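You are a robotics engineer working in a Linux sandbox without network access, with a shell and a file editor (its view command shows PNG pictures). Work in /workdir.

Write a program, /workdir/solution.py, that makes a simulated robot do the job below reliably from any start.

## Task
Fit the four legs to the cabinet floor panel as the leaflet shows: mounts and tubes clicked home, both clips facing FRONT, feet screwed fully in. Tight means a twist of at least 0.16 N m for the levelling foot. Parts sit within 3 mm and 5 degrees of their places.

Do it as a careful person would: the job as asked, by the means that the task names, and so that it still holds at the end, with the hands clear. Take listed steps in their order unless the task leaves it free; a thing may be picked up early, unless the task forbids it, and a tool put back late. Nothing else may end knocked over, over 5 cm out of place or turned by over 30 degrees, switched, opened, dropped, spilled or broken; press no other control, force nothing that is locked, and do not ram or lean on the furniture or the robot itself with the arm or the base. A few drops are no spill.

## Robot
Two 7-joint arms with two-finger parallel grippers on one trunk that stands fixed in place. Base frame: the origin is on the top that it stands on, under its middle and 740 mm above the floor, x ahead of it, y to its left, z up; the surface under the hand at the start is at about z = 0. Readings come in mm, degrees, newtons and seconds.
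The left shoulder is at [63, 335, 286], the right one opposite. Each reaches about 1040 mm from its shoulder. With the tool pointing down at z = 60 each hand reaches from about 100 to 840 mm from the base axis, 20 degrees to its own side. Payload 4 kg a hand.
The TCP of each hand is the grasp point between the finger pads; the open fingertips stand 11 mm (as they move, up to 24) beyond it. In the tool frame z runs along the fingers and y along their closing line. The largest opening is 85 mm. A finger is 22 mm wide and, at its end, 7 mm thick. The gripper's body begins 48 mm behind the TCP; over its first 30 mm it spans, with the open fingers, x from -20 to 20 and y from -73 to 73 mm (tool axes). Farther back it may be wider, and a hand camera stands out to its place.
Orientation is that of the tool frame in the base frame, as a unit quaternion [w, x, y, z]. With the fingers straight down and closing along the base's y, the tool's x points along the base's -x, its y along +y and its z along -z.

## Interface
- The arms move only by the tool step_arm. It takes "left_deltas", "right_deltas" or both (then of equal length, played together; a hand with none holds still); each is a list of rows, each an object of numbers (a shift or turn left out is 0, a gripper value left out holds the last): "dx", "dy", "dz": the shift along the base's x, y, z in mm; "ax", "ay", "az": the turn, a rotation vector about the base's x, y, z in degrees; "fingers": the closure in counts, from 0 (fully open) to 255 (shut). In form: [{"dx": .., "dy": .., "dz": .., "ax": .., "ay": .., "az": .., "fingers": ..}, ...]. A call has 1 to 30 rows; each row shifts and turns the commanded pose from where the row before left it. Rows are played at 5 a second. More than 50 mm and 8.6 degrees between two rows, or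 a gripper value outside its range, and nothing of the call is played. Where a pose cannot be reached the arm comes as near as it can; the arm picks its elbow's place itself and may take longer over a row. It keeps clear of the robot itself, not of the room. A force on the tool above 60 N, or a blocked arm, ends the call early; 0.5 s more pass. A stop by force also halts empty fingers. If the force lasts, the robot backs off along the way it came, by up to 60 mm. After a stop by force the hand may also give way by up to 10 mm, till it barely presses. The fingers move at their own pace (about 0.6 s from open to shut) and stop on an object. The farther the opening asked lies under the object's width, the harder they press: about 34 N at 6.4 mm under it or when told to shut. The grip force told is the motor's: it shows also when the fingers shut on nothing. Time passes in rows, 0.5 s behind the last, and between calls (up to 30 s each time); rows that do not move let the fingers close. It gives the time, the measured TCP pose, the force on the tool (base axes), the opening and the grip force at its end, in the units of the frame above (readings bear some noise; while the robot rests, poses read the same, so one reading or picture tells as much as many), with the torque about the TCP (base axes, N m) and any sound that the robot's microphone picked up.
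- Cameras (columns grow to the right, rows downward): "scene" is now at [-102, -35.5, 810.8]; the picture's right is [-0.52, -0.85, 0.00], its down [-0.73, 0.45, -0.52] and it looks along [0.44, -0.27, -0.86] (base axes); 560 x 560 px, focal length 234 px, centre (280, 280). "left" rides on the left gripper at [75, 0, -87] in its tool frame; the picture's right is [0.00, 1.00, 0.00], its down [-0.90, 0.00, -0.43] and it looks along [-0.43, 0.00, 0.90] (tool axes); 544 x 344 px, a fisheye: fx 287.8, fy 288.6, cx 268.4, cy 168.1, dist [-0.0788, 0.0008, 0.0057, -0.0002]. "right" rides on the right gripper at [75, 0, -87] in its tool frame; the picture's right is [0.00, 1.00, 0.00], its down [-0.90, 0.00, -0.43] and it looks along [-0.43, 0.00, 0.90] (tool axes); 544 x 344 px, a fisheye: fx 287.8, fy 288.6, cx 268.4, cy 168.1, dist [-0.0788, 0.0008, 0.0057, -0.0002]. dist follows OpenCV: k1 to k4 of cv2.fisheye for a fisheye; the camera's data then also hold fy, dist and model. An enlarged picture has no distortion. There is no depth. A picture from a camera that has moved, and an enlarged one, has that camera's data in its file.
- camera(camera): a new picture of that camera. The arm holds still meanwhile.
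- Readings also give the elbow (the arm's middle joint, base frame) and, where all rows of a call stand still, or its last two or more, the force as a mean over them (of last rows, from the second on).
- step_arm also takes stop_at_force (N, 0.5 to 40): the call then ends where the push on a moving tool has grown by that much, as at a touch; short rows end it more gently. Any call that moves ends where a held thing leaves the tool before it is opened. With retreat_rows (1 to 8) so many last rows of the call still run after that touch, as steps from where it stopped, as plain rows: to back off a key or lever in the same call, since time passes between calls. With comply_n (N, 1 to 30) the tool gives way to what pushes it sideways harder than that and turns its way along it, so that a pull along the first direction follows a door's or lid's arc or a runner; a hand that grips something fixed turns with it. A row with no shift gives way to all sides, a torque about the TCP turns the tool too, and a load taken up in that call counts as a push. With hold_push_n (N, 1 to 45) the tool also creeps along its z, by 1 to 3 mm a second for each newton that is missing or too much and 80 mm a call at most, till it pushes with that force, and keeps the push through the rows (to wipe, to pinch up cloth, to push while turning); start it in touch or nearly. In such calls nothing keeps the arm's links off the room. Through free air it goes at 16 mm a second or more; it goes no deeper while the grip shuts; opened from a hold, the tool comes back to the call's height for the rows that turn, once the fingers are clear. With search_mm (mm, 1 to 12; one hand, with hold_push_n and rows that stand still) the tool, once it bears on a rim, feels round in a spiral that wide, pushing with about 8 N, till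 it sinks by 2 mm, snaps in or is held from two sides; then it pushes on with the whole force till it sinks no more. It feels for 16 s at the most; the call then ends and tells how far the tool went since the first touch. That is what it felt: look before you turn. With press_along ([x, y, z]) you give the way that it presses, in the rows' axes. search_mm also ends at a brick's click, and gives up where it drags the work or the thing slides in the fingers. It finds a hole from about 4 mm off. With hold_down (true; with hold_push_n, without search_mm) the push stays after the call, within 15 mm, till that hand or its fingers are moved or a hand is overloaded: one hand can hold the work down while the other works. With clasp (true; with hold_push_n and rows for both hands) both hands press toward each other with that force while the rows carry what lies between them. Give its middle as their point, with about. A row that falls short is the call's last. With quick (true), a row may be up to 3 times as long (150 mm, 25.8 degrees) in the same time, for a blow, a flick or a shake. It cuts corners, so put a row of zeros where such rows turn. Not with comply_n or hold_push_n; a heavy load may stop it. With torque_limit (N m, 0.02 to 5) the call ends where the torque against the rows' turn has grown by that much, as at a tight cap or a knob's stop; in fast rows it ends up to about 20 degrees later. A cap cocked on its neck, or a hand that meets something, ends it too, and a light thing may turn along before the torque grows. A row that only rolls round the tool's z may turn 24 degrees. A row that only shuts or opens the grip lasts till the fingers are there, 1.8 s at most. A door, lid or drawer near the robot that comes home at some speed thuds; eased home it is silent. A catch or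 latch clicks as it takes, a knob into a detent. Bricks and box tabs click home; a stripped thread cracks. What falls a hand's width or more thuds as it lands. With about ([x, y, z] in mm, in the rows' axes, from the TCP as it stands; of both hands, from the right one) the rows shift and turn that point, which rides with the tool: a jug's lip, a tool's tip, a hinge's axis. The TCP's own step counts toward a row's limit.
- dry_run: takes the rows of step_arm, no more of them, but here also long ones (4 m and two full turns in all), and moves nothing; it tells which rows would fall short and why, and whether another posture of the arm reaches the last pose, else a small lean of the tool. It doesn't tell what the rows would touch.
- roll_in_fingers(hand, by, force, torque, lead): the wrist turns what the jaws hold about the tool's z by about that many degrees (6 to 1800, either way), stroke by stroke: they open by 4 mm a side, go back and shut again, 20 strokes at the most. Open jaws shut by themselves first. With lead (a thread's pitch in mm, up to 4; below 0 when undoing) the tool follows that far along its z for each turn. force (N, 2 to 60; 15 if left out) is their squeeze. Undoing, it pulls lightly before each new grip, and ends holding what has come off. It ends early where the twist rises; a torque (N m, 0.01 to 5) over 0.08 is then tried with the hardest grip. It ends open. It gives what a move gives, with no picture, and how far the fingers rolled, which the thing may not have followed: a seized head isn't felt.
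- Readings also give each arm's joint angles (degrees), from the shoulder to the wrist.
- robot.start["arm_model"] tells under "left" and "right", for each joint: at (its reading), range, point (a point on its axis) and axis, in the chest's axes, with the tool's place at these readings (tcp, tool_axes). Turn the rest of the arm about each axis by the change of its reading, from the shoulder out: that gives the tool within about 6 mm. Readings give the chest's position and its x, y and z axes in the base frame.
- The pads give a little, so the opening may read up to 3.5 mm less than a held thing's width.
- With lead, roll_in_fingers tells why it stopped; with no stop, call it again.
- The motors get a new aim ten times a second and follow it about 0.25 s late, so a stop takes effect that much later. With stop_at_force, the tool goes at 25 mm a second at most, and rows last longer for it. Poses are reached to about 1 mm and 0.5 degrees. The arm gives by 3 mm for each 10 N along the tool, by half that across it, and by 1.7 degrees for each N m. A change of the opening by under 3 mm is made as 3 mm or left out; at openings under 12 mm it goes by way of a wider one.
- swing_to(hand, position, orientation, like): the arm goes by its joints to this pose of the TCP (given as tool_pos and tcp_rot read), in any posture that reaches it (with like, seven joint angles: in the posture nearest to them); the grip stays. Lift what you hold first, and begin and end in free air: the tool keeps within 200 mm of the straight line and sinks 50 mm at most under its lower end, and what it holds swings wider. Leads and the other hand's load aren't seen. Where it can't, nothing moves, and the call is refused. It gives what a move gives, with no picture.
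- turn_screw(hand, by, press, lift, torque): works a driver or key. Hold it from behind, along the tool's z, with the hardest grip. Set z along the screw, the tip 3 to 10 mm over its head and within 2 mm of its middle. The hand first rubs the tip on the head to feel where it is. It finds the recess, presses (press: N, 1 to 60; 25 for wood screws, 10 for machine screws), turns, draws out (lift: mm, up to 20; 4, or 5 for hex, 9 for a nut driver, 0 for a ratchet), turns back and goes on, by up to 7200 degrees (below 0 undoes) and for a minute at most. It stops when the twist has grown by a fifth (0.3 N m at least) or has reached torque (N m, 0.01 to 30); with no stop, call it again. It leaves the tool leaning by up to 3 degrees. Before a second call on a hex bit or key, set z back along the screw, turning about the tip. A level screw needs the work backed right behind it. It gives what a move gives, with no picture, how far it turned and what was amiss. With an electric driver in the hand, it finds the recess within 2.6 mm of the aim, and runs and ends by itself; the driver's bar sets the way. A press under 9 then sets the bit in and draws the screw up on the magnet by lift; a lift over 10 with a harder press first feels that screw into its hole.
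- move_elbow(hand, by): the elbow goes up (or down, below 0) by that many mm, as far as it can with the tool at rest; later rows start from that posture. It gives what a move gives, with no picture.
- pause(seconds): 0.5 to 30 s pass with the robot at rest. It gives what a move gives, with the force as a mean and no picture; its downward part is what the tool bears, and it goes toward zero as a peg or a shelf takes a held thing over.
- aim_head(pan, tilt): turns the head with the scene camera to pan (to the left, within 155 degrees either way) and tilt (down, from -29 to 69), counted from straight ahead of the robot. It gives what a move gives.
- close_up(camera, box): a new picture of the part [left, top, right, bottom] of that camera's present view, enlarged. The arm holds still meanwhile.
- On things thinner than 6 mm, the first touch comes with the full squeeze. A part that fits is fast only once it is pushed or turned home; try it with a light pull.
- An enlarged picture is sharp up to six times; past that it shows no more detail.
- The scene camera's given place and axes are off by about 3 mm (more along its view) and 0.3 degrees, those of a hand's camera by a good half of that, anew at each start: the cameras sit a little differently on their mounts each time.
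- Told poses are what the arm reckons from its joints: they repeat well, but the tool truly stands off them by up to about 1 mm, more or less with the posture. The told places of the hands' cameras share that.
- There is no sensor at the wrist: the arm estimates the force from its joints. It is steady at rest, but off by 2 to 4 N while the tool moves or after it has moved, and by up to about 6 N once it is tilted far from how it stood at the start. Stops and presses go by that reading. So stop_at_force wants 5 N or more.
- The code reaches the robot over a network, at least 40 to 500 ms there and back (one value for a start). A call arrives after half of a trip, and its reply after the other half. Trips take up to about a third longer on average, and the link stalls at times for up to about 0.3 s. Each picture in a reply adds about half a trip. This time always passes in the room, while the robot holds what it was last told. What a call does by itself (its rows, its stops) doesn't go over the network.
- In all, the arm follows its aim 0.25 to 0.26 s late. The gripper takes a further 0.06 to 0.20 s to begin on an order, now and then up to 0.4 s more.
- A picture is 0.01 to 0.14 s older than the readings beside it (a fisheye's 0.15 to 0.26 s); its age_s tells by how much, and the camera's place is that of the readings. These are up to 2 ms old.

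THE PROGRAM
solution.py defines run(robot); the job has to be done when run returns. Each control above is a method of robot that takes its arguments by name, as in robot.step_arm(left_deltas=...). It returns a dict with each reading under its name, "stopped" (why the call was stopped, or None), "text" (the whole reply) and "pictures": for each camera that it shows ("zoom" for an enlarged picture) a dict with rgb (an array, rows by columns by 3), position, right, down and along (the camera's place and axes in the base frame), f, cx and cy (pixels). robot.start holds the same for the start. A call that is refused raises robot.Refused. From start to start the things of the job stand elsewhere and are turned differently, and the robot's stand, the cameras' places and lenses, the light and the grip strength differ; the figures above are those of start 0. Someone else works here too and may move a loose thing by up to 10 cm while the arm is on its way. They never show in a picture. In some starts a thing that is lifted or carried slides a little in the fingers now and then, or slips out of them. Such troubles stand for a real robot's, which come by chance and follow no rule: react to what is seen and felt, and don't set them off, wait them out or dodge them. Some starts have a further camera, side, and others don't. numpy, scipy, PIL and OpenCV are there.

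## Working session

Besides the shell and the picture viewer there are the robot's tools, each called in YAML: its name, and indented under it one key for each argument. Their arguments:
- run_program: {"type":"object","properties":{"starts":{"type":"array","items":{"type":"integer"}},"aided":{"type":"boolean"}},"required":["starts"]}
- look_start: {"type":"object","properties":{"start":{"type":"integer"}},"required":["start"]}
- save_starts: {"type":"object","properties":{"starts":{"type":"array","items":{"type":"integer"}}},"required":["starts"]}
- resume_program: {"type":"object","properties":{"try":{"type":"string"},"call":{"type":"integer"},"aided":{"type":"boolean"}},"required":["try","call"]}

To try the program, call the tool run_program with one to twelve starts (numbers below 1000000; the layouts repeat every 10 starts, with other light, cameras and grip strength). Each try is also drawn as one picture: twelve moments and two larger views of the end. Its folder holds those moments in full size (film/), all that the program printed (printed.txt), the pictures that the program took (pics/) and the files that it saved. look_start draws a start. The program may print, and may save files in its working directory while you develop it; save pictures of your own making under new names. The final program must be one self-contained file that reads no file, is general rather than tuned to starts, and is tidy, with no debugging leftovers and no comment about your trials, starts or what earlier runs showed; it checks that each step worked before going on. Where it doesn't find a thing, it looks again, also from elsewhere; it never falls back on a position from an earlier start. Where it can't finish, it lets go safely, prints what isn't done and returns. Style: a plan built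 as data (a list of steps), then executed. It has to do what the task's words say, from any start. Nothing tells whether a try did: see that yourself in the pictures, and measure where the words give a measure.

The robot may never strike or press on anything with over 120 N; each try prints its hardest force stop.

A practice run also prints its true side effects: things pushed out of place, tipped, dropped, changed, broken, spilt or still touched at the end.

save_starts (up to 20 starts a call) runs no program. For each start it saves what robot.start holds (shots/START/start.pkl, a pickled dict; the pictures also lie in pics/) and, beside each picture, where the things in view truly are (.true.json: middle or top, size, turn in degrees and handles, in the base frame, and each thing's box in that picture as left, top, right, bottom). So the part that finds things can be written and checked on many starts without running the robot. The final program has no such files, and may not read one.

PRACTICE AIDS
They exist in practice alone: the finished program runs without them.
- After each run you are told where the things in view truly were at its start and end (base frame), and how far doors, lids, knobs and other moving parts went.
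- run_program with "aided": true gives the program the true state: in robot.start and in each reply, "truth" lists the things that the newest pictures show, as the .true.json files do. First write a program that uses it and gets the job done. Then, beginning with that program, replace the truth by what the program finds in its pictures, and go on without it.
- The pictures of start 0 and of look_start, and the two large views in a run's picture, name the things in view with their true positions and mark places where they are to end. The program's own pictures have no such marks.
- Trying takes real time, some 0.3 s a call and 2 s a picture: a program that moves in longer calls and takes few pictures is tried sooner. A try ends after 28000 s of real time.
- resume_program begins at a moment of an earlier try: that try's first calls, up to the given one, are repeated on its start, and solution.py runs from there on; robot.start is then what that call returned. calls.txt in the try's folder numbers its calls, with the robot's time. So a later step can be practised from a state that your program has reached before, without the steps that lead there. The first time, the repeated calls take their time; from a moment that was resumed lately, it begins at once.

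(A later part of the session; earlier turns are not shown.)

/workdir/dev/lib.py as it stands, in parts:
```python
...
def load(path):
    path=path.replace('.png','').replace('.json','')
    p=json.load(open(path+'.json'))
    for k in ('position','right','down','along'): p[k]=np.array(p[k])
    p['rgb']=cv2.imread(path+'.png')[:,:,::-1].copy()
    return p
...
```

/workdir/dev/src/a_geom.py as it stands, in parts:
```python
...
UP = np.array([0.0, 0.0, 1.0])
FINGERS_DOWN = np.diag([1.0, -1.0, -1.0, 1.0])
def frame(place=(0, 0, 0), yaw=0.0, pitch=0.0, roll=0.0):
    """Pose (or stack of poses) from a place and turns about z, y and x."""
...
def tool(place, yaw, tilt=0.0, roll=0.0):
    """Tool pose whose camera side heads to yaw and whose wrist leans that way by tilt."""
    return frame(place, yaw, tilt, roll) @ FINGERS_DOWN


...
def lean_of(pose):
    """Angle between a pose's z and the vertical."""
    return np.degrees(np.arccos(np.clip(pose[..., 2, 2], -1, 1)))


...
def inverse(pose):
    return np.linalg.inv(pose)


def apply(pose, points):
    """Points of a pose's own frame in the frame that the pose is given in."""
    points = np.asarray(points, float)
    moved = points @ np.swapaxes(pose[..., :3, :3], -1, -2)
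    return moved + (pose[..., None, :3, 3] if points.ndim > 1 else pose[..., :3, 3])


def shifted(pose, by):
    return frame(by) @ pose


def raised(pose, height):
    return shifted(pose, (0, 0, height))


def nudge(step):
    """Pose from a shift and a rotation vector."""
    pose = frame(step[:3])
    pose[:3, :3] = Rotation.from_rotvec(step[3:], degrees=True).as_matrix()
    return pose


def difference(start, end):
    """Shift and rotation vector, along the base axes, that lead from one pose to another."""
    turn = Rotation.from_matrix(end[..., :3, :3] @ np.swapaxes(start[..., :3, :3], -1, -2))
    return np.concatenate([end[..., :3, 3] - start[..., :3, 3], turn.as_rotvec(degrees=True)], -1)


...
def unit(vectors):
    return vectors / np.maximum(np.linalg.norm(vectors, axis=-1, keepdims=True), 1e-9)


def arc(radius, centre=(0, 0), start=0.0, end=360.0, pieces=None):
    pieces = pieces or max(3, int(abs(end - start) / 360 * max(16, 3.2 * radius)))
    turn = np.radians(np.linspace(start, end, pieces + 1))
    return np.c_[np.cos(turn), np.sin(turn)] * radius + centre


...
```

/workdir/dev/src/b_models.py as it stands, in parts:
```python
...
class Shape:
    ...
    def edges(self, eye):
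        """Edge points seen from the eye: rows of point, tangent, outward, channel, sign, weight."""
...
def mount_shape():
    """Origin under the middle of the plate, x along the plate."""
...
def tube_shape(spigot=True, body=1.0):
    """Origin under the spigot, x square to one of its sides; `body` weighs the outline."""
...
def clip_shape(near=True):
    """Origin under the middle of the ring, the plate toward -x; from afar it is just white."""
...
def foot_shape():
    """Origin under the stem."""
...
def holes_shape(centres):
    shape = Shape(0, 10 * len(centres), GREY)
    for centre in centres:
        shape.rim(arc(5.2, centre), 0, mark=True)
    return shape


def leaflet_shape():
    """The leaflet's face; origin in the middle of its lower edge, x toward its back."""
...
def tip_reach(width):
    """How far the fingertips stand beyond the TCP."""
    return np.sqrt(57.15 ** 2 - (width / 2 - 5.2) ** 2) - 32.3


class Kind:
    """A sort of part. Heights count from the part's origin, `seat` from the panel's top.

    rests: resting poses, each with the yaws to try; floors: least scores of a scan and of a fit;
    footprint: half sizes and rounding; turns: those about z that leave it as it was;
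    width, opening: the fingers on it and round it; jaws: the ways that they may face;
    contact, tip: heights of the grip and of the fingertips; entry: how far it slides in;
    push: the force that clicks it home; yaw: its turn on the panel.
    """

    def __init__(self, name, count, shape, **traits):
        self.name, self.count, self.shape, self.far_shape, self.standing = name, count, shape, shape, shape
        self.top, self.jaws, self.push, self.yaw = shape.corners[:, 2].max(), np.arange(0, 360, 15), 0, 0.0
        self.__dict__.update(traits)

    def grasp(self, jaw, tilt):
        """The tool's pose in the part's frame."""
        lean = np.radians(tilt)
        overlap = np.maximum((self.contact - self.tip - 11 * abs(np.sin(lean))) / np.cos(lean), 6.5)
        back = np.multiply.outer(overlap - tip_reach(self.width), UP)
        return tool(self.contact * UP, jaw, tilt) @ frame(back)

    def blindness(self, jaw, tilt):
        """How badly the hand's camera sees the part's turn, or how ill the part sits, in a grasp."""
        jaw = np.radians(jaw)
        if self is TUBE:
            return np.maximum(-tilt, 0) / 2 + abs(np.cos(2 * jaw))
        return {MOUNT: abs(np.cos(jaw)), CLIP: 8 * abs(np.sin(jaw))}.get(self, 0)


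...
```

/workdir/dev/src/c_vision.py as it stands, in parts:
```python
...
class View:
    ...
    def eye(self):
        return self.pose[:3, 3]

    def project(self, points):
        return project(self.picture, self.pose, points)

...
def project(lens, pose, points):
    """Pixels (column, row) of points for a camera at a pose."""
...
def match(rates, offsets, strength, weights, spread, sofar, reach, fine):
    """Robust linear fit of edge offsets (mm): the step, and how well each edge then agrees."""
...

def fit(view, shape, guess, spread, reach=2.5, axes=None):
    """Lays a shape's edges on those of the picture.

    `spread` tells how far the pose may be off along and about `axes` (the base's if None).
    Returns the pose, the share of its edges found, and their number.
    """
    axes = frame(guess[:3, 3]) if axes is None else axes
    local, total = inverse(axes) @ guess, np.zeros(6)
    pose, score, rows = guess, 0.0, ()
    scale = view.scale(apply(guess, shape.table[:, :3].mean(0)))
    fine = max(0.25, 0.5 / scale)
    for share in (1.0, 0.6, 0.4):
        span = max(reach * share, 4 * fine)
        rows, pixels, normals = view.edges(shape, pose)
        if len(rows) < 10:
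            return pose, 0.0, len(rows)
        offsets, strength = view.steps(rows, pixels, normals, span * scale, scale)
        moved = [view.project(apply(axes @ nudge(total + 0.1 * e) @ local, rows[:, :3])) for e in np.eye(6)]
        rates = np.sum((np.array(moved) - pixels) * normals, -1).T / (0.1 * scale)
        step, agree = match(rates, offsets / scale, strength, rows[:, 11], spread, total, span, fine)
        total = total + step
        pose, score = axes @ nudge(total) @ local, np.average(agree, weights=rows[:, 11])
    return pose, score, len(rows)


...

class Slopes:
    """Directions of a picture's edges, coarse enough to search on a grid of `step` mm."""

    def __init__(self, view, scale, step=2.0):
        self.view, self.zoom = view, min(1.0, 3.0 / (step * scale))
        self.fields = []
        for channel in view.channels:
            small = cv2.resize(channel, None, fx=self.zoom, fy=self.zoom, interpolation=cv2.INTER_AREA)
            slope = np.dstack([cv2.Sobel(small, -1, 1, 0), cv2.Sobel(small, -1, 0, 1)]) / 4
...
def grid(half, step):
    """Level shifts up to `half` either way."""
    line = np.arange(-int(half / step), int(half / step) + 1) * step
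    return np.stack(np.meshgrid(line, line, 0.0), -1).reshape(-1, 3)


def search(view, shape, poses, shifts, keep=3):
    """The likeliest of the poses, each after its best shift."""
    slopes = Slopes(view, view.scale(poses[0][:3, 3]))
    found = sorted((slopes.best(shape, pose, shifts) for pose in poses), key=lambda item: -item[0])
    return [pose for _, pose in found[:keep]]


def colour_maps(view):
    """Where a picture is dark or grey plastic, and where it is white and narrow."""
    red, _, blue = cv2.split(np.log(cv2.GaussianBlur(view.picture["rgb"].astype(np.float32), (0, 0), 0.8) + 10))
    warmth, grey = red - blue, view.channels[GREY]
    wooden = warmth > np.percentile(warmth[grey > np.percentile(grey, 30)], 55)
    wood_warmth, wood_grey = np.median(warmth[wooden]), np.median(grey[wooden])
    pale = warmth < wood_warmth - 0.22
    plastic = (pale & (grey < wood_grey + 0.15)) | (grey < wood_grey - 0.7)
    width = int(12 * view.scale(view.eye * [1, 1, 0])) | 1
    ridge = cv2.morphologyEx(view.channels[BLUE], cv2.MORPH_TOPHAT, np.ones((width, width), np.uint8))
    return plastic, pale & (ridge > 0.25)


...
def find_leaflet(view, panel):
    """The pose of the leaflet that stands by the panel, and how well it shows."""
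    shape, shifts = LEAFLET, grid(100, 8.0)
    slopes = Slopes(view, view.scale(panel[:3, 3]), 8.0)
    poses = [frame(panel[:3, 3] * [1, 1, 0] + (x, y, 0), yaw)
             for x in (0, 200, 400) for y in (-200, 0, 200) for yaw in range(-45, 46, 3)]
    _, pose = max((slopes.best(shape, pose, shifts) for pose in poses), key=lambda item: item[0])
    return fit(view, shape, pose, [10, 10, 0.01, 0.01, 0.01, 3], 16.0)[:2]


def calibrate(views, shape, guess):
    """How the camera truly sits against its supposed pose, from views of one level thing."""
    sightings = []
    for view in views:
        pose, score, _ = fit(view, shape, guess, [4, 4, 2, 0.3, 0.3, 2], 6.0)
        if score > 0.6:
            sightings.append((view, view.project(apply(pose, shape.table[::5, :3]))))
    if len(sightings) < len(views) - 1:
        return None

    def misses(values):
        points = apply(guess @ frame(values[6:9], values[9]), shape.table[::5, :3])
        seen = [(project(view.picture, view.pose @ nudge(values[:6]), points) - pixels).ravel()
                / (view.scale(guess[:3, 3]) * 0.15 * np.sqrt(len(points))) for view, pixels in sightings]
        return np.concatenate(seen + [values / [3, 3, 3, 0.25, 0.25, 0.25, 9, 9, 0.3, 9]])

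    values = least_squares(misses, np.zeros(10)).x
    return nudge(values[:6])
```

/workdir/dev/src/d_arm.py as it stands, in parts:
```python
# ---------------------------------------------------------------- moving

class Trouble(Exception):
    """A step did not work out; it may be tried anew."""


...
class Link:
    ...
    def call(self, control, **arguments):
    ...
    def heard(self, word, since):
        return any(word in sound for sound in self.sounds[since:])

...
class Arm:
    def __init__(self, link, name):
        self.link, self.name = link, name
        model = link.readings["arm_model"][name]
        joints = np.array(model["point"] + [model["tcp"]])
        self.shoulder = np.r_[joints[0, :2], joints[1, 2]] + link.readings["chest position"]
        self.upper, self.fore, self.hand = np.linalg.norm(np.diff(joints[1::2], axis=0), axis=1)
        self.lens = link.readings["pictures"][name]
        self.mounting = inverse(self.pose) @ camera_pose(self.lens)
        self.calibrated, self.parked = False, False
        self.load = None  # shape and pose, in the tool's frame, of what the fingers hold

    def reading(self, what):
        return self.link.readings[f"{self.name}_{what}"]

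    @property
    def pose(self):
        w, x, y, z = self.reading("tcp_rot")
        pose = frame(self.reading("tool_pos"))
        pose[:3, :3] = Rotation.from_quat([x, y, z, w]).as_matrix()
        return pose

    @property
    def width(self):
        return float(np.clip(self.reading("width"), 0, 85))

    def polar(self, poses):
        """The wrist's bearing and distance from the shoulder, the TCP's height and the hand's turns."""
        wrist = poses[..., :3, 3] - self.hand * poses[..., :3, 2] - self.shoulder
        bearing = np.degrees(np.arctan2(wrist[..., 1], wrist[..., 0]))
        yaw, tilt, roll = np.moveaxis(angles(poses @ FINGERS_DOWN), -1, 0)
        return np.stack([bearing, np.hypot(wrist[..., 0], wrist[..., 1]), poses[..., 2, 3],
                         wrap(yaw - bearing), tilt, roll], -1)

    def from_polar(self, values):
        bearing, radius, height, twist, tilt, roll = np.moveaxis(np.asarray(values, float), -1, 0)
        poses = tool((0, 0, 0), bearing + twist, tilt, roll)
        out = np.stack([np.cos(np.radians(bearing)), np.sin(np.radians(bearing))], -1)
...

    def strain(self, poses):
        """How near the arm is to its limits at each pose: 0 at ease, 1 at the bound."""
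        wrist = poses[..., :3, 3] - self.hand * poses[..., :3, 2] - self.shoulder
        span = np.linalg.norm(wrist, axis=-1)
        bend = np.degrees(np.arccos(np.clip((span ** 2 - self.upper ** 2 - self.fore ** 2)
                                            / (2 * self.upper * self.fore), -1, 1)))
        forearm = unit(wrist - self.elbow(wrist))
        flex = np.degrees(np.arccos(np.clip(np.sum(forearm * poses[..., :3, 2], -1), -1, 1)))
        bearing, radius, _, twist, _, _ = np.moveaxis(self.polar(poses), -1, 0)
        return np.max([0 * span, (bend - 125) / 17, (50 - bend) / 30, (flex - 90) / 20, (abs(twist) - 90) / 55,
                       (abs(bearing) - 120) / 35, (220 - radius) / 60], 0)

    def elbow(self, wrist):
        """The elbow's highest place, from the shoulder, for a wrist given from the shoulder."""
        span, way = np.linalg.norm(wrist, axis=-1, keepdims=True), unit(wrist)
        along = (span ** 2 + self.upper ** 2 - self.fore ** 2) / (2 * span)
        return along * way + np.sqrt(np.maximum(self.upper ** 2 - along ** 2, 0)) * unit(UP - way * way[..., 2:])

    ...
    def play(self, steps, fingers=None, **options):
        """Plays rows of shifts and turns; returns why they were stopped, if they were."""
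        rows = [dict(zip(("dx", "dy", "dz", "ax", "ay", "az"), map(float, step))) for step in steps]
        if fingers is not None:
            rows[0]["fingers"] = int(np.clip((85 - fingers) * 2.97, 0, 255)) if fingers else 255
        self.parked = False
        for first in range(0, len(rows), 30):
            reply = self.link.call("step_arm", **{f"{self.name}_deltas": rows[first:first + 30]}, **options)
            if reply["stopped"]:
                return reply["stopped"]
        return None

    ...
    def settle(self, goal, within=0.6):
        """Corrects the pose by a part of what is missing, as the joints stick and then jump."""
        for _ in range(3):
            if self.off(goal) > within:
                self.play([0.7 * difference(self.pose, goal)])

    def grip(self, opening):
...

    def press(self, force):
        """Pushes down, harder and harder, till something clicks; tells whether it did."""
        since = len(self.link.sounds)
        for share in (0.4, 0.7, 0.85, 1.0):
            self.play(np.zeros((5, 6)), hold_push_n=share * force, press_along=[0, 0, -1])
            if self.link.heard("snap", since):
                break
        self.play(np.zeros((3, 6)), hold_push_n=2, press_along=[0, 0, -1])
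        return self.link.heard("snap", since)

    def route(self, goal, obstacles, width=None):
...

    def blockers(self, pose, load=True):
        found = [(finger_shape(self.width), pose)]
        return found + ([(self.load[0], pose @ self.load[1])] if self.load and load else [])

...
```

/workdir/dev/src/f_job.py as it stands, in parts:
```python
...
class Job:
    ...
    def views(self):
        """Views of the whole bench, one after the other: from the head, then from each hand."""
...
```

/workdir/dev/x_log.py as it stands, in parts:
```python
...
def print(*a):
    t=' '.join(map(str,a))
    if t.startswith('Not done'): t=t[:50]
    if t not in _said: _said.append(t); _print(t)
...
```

```bash
cd /workdir/dev; mkdir -p old; cp -r src old/src_016; python3 - <<'P'
import re
p='src/b_models.py'; s=open(p).read()
s=s[:s.index('class Kind:')]
s+='''class Grip:
    """A way to pinch a part, given in the part's frame.

    centre: the middle of the pinch; depth: how far under it the fingertips may reach;
    width, opening: the fingers on the part and round it; jaws: the ways that the hand may face.
    """

    def __init__(self, centre, depth, width, opening, jaws=range(0, 360, 15)):
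        self.centre, self.depth, self.width, self.opening = np.array(centre, float), depth, width, opening
        self.jaws = np.array(jaws)

    def grasp(self, jaw, tilt):
        """The tool's pose in the part's frame."""
        lean = np.radians(np.minimum(np.abs(tilt), 40))
        overlap = np.clip((self.depth - 11 * np.sin(lean)) / np.cos(lean), 6.5, np.where(np.abs(tilt) > 40, 8, 20))
        return tool(self.centre, jaw, tilt) @ frame(np.multiply.outer(overlap - tip_reach(self.width), UP))

    def choices(self, tilts):
        """All jaws with each of the tilts: the jaws, the tilts and the grasps."""
        jaws, tilts = (values.ravel() for values in np.meshgrid(self.jaws, tilts))
        return jaws, tilts, self.grasp(jaws, tilts)


class Kind:
    """A sort of part.

    stands: heights at which it is laid out; step: the turn between the yaws that a search tries;
    lies: pitch and roll of each way that it can rest; floors: least scores of a scan and of a fit;
    footprint: half sizes and rounding; turns: those about z that leave it as it was;
    grips: the first fits it, all may turn it over; seat: its origin over the panel's top;
    entry: how far it slides in; push: the force that clicks it home; yaw: its turn on the panel.
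    """

    def __init__(self, name, count, shape, **traits):
        self.name, self.count, self.shape, self.far_shape, self.standing = name, count, shape, shape, shape
        self.top, self.push, self.yaw, self.step = shape.corners[:, 2].max(), 0, 0.0, 360
        self.__dict__.update(traits)
        self.grip = self.grips[0]

    def rests(self):
        """The poses in which it is laid out, each with the yaws to try."""
        return [(frame(height * UP), np.arange(0, 360 / len(self.turns), self.step)) for height in self.stands]

    def tumbles(self):
        """All poses in which it can lie on a level face, each with the yaws to try."""
        found = []
        for pitch, roll in self.lies:
            pose = frame(pitch=pitch, roll=roll)
            level = pitch % 180 == roll % 180 == 0
            found.append((raised(pose, -apply(pose, self.shape.corners)[:, 2].min()),
                          np.arange(0, 360 / len(self.turns) if level else 360, 15)))
        return found

    def blindness(self, jaw, tilt):
        """How badly the hand's camera sees the part's turn, or how ill the part sits, in a grasp."""
        jaw = np.radians(jaw)
        if self is TUBE:
            return np.maximum(-tilt, 0) / 2 + abs(np.cos(2 * jaw))
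        return {MOUNT: abs(np.cos(jaw)), CLIP: 8 * abs(np.sin(jaw))}.get(self, 0)


MOUNT = Kind("mount", 4, mount_shape(), stands=(19,), step=7.5, floors=(0.68, 0.72),
             lies=((0, 0), (0, 30), (0, 97), (131, 0), (180, 0)), footprint=(33, 15, 9), turns=(0, 180),
             grips=[Grip((0, 0, 19), 12, 41.5, 62), Grip((0, 0, 2), 0, 47.6, 68, (0, 180))],
             seat=0, entry=11, push=42, yaw=90.0)
TUBE = Kind("tube", 4, tube_shape(), far_shape=tube_shape(False), standing=tube_shape(False, 0.3),
            stands=(10,), floors=(0.66, 0.42), lies=((0, 0), (90, 0), (180, 0)), footprint=(0, 0, 17),
            turns=(0, 90, 180, 270), grips=[Grip((0, 0, 68), 16.5, 34, 56), Grip((0, 0, 42), 0, 34, 56)],
            seat=9, entry=20, push=30)
CLIP = Kind("clip", 2, clip_shape(), far_shape=clip_shape(False), stands=(0,), step=12, floors=(0.58, 0.55),
            lies=((0, 0), (-90, 0), (90, 0), (166, 0), (0, 90), (0, -90)), footprint=(12, 6, 16), turns=(0,),
            grips=[Grip((0, 0, 15), 9, 42, 54, (0, 15, -15, 180, 165, -165)), Grip((-4.7, 0, 10), 0, 46, 62, (90, 270))],
            seat=29, entry=70, yaw=1.5)
FOOT = Kind("foot", 4, foot_shape(), stands=(0, 8), floors=(0.78, 0.8), lies=((0, 0), (65, 0), (80, 0), (180, 0)),
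            footprint=(0, 0, 26), turns=range(0, 360, 15), grips=[Grip((0, 0, 38), 7.5, 51.5, 68), Grip((0, 0, 9), 0, 20, 45)],
            seat=89, entry=10)
KINDS = (MOUNT, FOOT, CLIP, TUBE)
HOLE_PAIR, LEAFLET = holes_shape([(0, -32), (0, 32)]), leaflet_shape()
THREAD_PITCH, THREAD_LENGTH = 4.0, 13.0

'''
open(p,'w').write(s)

p='src/c_vision.py'; s=open(p).read()
a=s.index('def fit(view'); b=s.index('class Slopes:')
s=s[:a]+'''def fit(views, shape, guess, spread, reach=2.5, axes=None):
    """Lays a shape's edges on those of the pictures.

    `spread` tells how far the pose may be off along and about `axes` (the base's if None).
    Returns the pose, the share of its edges found, and their number.
    """
    axes = frame(guess[:3, 3]) if axes is None else axes
    local, total = inverse(axes) @ guess, np.zeros(6)
    pose, score, weights = guess, 0.0, ()
    scales = [view.scale(apply(guess, shape.table[:, :3].mean(0))) for view in views]
    fine = max(0.25, 0.5 / min(scales))
    for share in (1.0, 0.6, 0.4):
        span, found = max(reach * share, 4 * fine), []
        for view, scale in zip(views, scales):
            rows, pixels, normals = view.edges(shape, pose)
            if len(rows) < 10:
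                return pose, 0.0, len(rows)
            offsets, strength = view.steps(rows, pixels, normals, span * scale, scale)
            moved = [view.project(apply(axes @ nudge(total + 0.1 * e) @ local, rows[:, :3])) for e in np.eye(6)]
            rates = np.sum((np.array(moved) - pixels) * normals, -1).T / (0.1 * scale)
            found.append((rates, offsets / scale, strength, rows[:, 11]))
        rates, offsets, strength, weights = map(np.concatenate, zip(*found))
        step, agree = match(rates, offsets, strength, weights, spread, total, span, fine)
        total = total + step
        pose, score = axes @ nudge(total) @ local, np.average(agree, weights=weights)
    return pose, score, len(weights)


def refit(views, shape, guesses, spread, axes):
    """The best fit from the guesses and from starts to all sides of the best, while that helps."""
    best = max((fit(views, shape, guess, spread, axes=axes) for guess in guesses), key=lambda item: item[1])
    steps = [way * size for size in np.diag(spread) if size.max() > 1 for way in (-1.2, 1.2)]
    for _ in range(4):
        starts = [best[0]] + [axes @ nudge(step) @ inverse(axes) @ best[0] for step in steps]
        other = max((fit(views, shape, start, spread, axes=axes) for start in starts), key=lambda item: item[1])
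        gain, best = other[1] - best[1], max(best, other, key=lambda item: item[1])
        if gain < 0.02:
            break
    return fit(views, shape, best[0], spread, 1.2, axes)


'''+s[b:]
s=s.replace('return fit(view, shape, pose, [10, 10','return fit([view], shape, pose, [10, 10').replace('pose, score, _ = fit(view, shape, guess, [4, 4','pose, score, _ = fit([view], shape, guess, [4, 4')
s=s.replace('''def colour_maps(view):''','''def locate(views, kind, place):
    """The pose and the score of a part that lies in any way with its middle near a place."""
    shape, found = kind.shape, []
    ray = np.outer(np.arange(-40, 41, 2), unit(place - views[0].eye))
    for rest, yaws in kind.tumbles():
        rest = shifted(rest, -apply(rest, shape.middle))
        starts = search(views[0], shape, frame(place, yaws) @ rest, grid(24, 2.0))
        starts = [search(views[1], shape, [start], ray)[0] for start in starts]
        found.append(refit(views, shape, starts, [3, 3, 3, 8, 8, 8], frame(place)))
    return max(found, key=lambda item: item[1])[:2]


def colour_maps(view):''')
open(p,'w').write(s)

p='src/d_arm.py'; s=open(p).read()
a=s.index('    def strain(self'); b=s.index('    def elbow(self')
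s=s[:a]+'''    def strain(self, poses):
        """How near the arm is to its limits at each pose: 0 at ease, 1 at the bound."""
        wrist = poses[..., :3, 3] - self.hand * poses[..., :3, 2] - self.shoulder
        upper = unit(self.elbow(wrist))
        forearm = unit(wrist - self.upper * upper)
        span = np.linalg.norm(wrist, axis=-1)
        bend = np.degrees(np.arccos(np.clip((span ** 2 - self.upper ** 2 - self.fore ** 2)
                                            / (2 * self.upper * self.fore), -1, 1)))
        hinge = unit(np.cross(forearm, poses[..., :3, 2]))
        flex, turn = between(forearm, poses[..., :3, 2]), between(hinge, -poses[..., :3, 1])
        bearing, radius, _, twist, _, roll = np.moveaxis(self.polar(poses), -1, 0)
        return np.max([0 * span, (bend - 125) / 17, (50 - bend) / 30, (flex - 90) / 20, (40 - flex) / 20,
                       (between(hinge, unit(np.cross(UP, wrist))) - 60) / 50, (turn - 100) / 55,
                       (abs(twist) - 90) / 55, (abs(bearing) - 120) / 35, (220 - radius) / 60,
                       (lean_of(poses @ FINGERS_DOWN) - 45) / 30, (abs(roll) - 8) / 17], 0)

'''+s[b:]
s=s.replace('''        self.calibrated, self.parked = False, False
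''','''        self.calibrated, self.parked = False, False
''')
s=s.replace('''            if reply["stopped"]:
                return reply["stopped"]
''','''            if reply["stopped"] or "out of reach" in reply["text"]:
                return reply["stopped"] or "out of reach"
''')
s=s.replace('''                self.play([0.7 * difference(self.pose, goal)])
''','''                step = 0.7 * difference(self.pose, goal)
                count = int(max(np.linalg.norm(step[:3]) / 10, np.linalg.norm(step[3:]) / 4)) + 1
                self.play([step / count] * count)
''')
s=s.replace('''    def blockers(self, pose''','''    @property
    def wound(self):
        """How far the upper arm has turned away from its plain posture."""
        joints = self.reading("joint angles")
        return max(abs(joints[2]), -3 * joints[1])

    def unwind(self):
        """Turns the shoulder and the upper arm back to their plain posture; the tool stays."""
        bearing = self.polar(self.pose)[0] * self.link.readings["arm_model"][self.name]["axis"][0][2]
        joints = self.reading("joint angles")
        self.link.call("swing_to", hand=self.name, position=list(self.reading("tool_pos")),
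                       orientation=list(self.reading("tcp_rot")),
                       like=[float(bearing), 5.0, 0.0, joints[3], 0.0, abs(joints[5]), 0.0])

    def blockers(self, pose''')
s=s.replace('''    def press(self, force):
        """Pushes down, harder and harder, till something clicks; tells whether it did."""
        since = len(self.link.sounds)
        for share in (0.4, 0.7, 0.85, 1.0):
            self.play(np.zeros((5, 6)), hold_push_n=share * force, press_along=[0, 0, -1])
            if self.link.heard("snap", since):
                break
        self.play(np.zeros((3, 6)), hold_push_n=2, press_along=[0, 0, -1])
        return self.link.heard("snap", since)
''','''    def push(self, force, rows=5, **options):
        """Bears down with a force for a while."""
        self.play(np.zeros((rows, 6)), hold_push_n=force, press_along=DOWN, **options)

    def press(self, force):
        """Pushes down, harder and harder, till something clicks."""
        since = len(self.link.sounds)
        for share in (0.4, 0.7, 0.85, 1.0):
            self.push(share * force)
            if self.link.heard("snap", since):
                break
        self.push(2, 3)

    def twist(self):
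        """The torque on the tool about the vertical, as a mean."""
        return self.link.call("pause", seconds=1.0)[f"{self.name}_torque"][2]
''')
s=s.replace('''class Trouble(Exception):''','''DOWN = [0, 0, -1]


class Trouble(Exception):''').replace('''# ---------------------------------------------------------------- moving

DOWN''','''# ---------------------------------------------------------------- moving

DOWN''')
open(p,'w').write(s)

p='src/a_geom.py'; s=open(p).read()
s=s.replace('''def arc(radius''','''def between(a, b):
    """Angle between two unit vectors."""
    return np.degrees(np.arccos(np.clip(np.sum(a * b, -1), -1, 1)))


def arc(radius''').replace("    return np.degrees(np.arccos(np.clip(pose[..., 2, 2], -1, 1)))","    return between(pose[..., :3, 2], UP)")
open(p,'w').write(s)
P
python3 - <<'P'
import json
for s in range(10):
    import pickle
    d=json.load(open(f'/workdir/shots/{s}/pics/000_scene.true.json'))
    d=d if isinstance(d,list) else d.get('things',d)
    print(s,[(t['name'][:14],[int(x) for x in t.get('centre',t.get('top',[]))],[int(x) for x in t.get('size',[])],int(t.get('yaw',0))) for t in d if t['name'].split()[-1] not in('clip','tube','foot','mount')])
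P
```

```text
0 [('drilled block', [318, -609, 15], [128, 300, 30], -91), ('cup hinge', [481, 188, 42], [64, 36, 83], -93)]
1 [('cabinet floor ', [370, -180, 10], [300, 270, 19], -90), ('drilled block', [363, -440, 15], [128, 300, 30], -85)]
2 [('leaflet', [642, -33, 133], [420, 193, 265], -91), ('cabinet floor ', [370, -80, 10], [300, 270, 19], -90)]
3 [('drilled block', [320, -486, 15], [128, 300, 30], -88), ('drilled board', [195, 49, 10], [136, 216, 19], -76)]
4 [('drilled block', [287, -655, 15], [128, 300, 30], -93), ('cup hinge', [431, 138, 42], [64, 36, 83], -93)]
5 [('cabinet floor ', [320, -130, 10], [300, 270, 19], -90), ('leaflet', [604, -130, 133], [420, 193, 265], -90)]
6 [('leaflet', [650, -187, 133], [420, 193, 265], -90), ('drilled block', [377, -435, 15], [128, 300, 30], -88)]
7 [('drilled block', [327, -589, 15], [128, 300, 30], -93), ('drilled board', [286, -47, 10], [136, 216, 19], -88)]
8 [('leaflet', [654, -180, 133], [420, 193, 265], -90), ('drilled block', [370, -442, 15], [128, 300, 30], -90)]
9 [('drilled block', [270, -742, 15], [128, 300, 30], -90), ('cup hinge', [431, 38, 42], [64, 36, 83], -93)]
```

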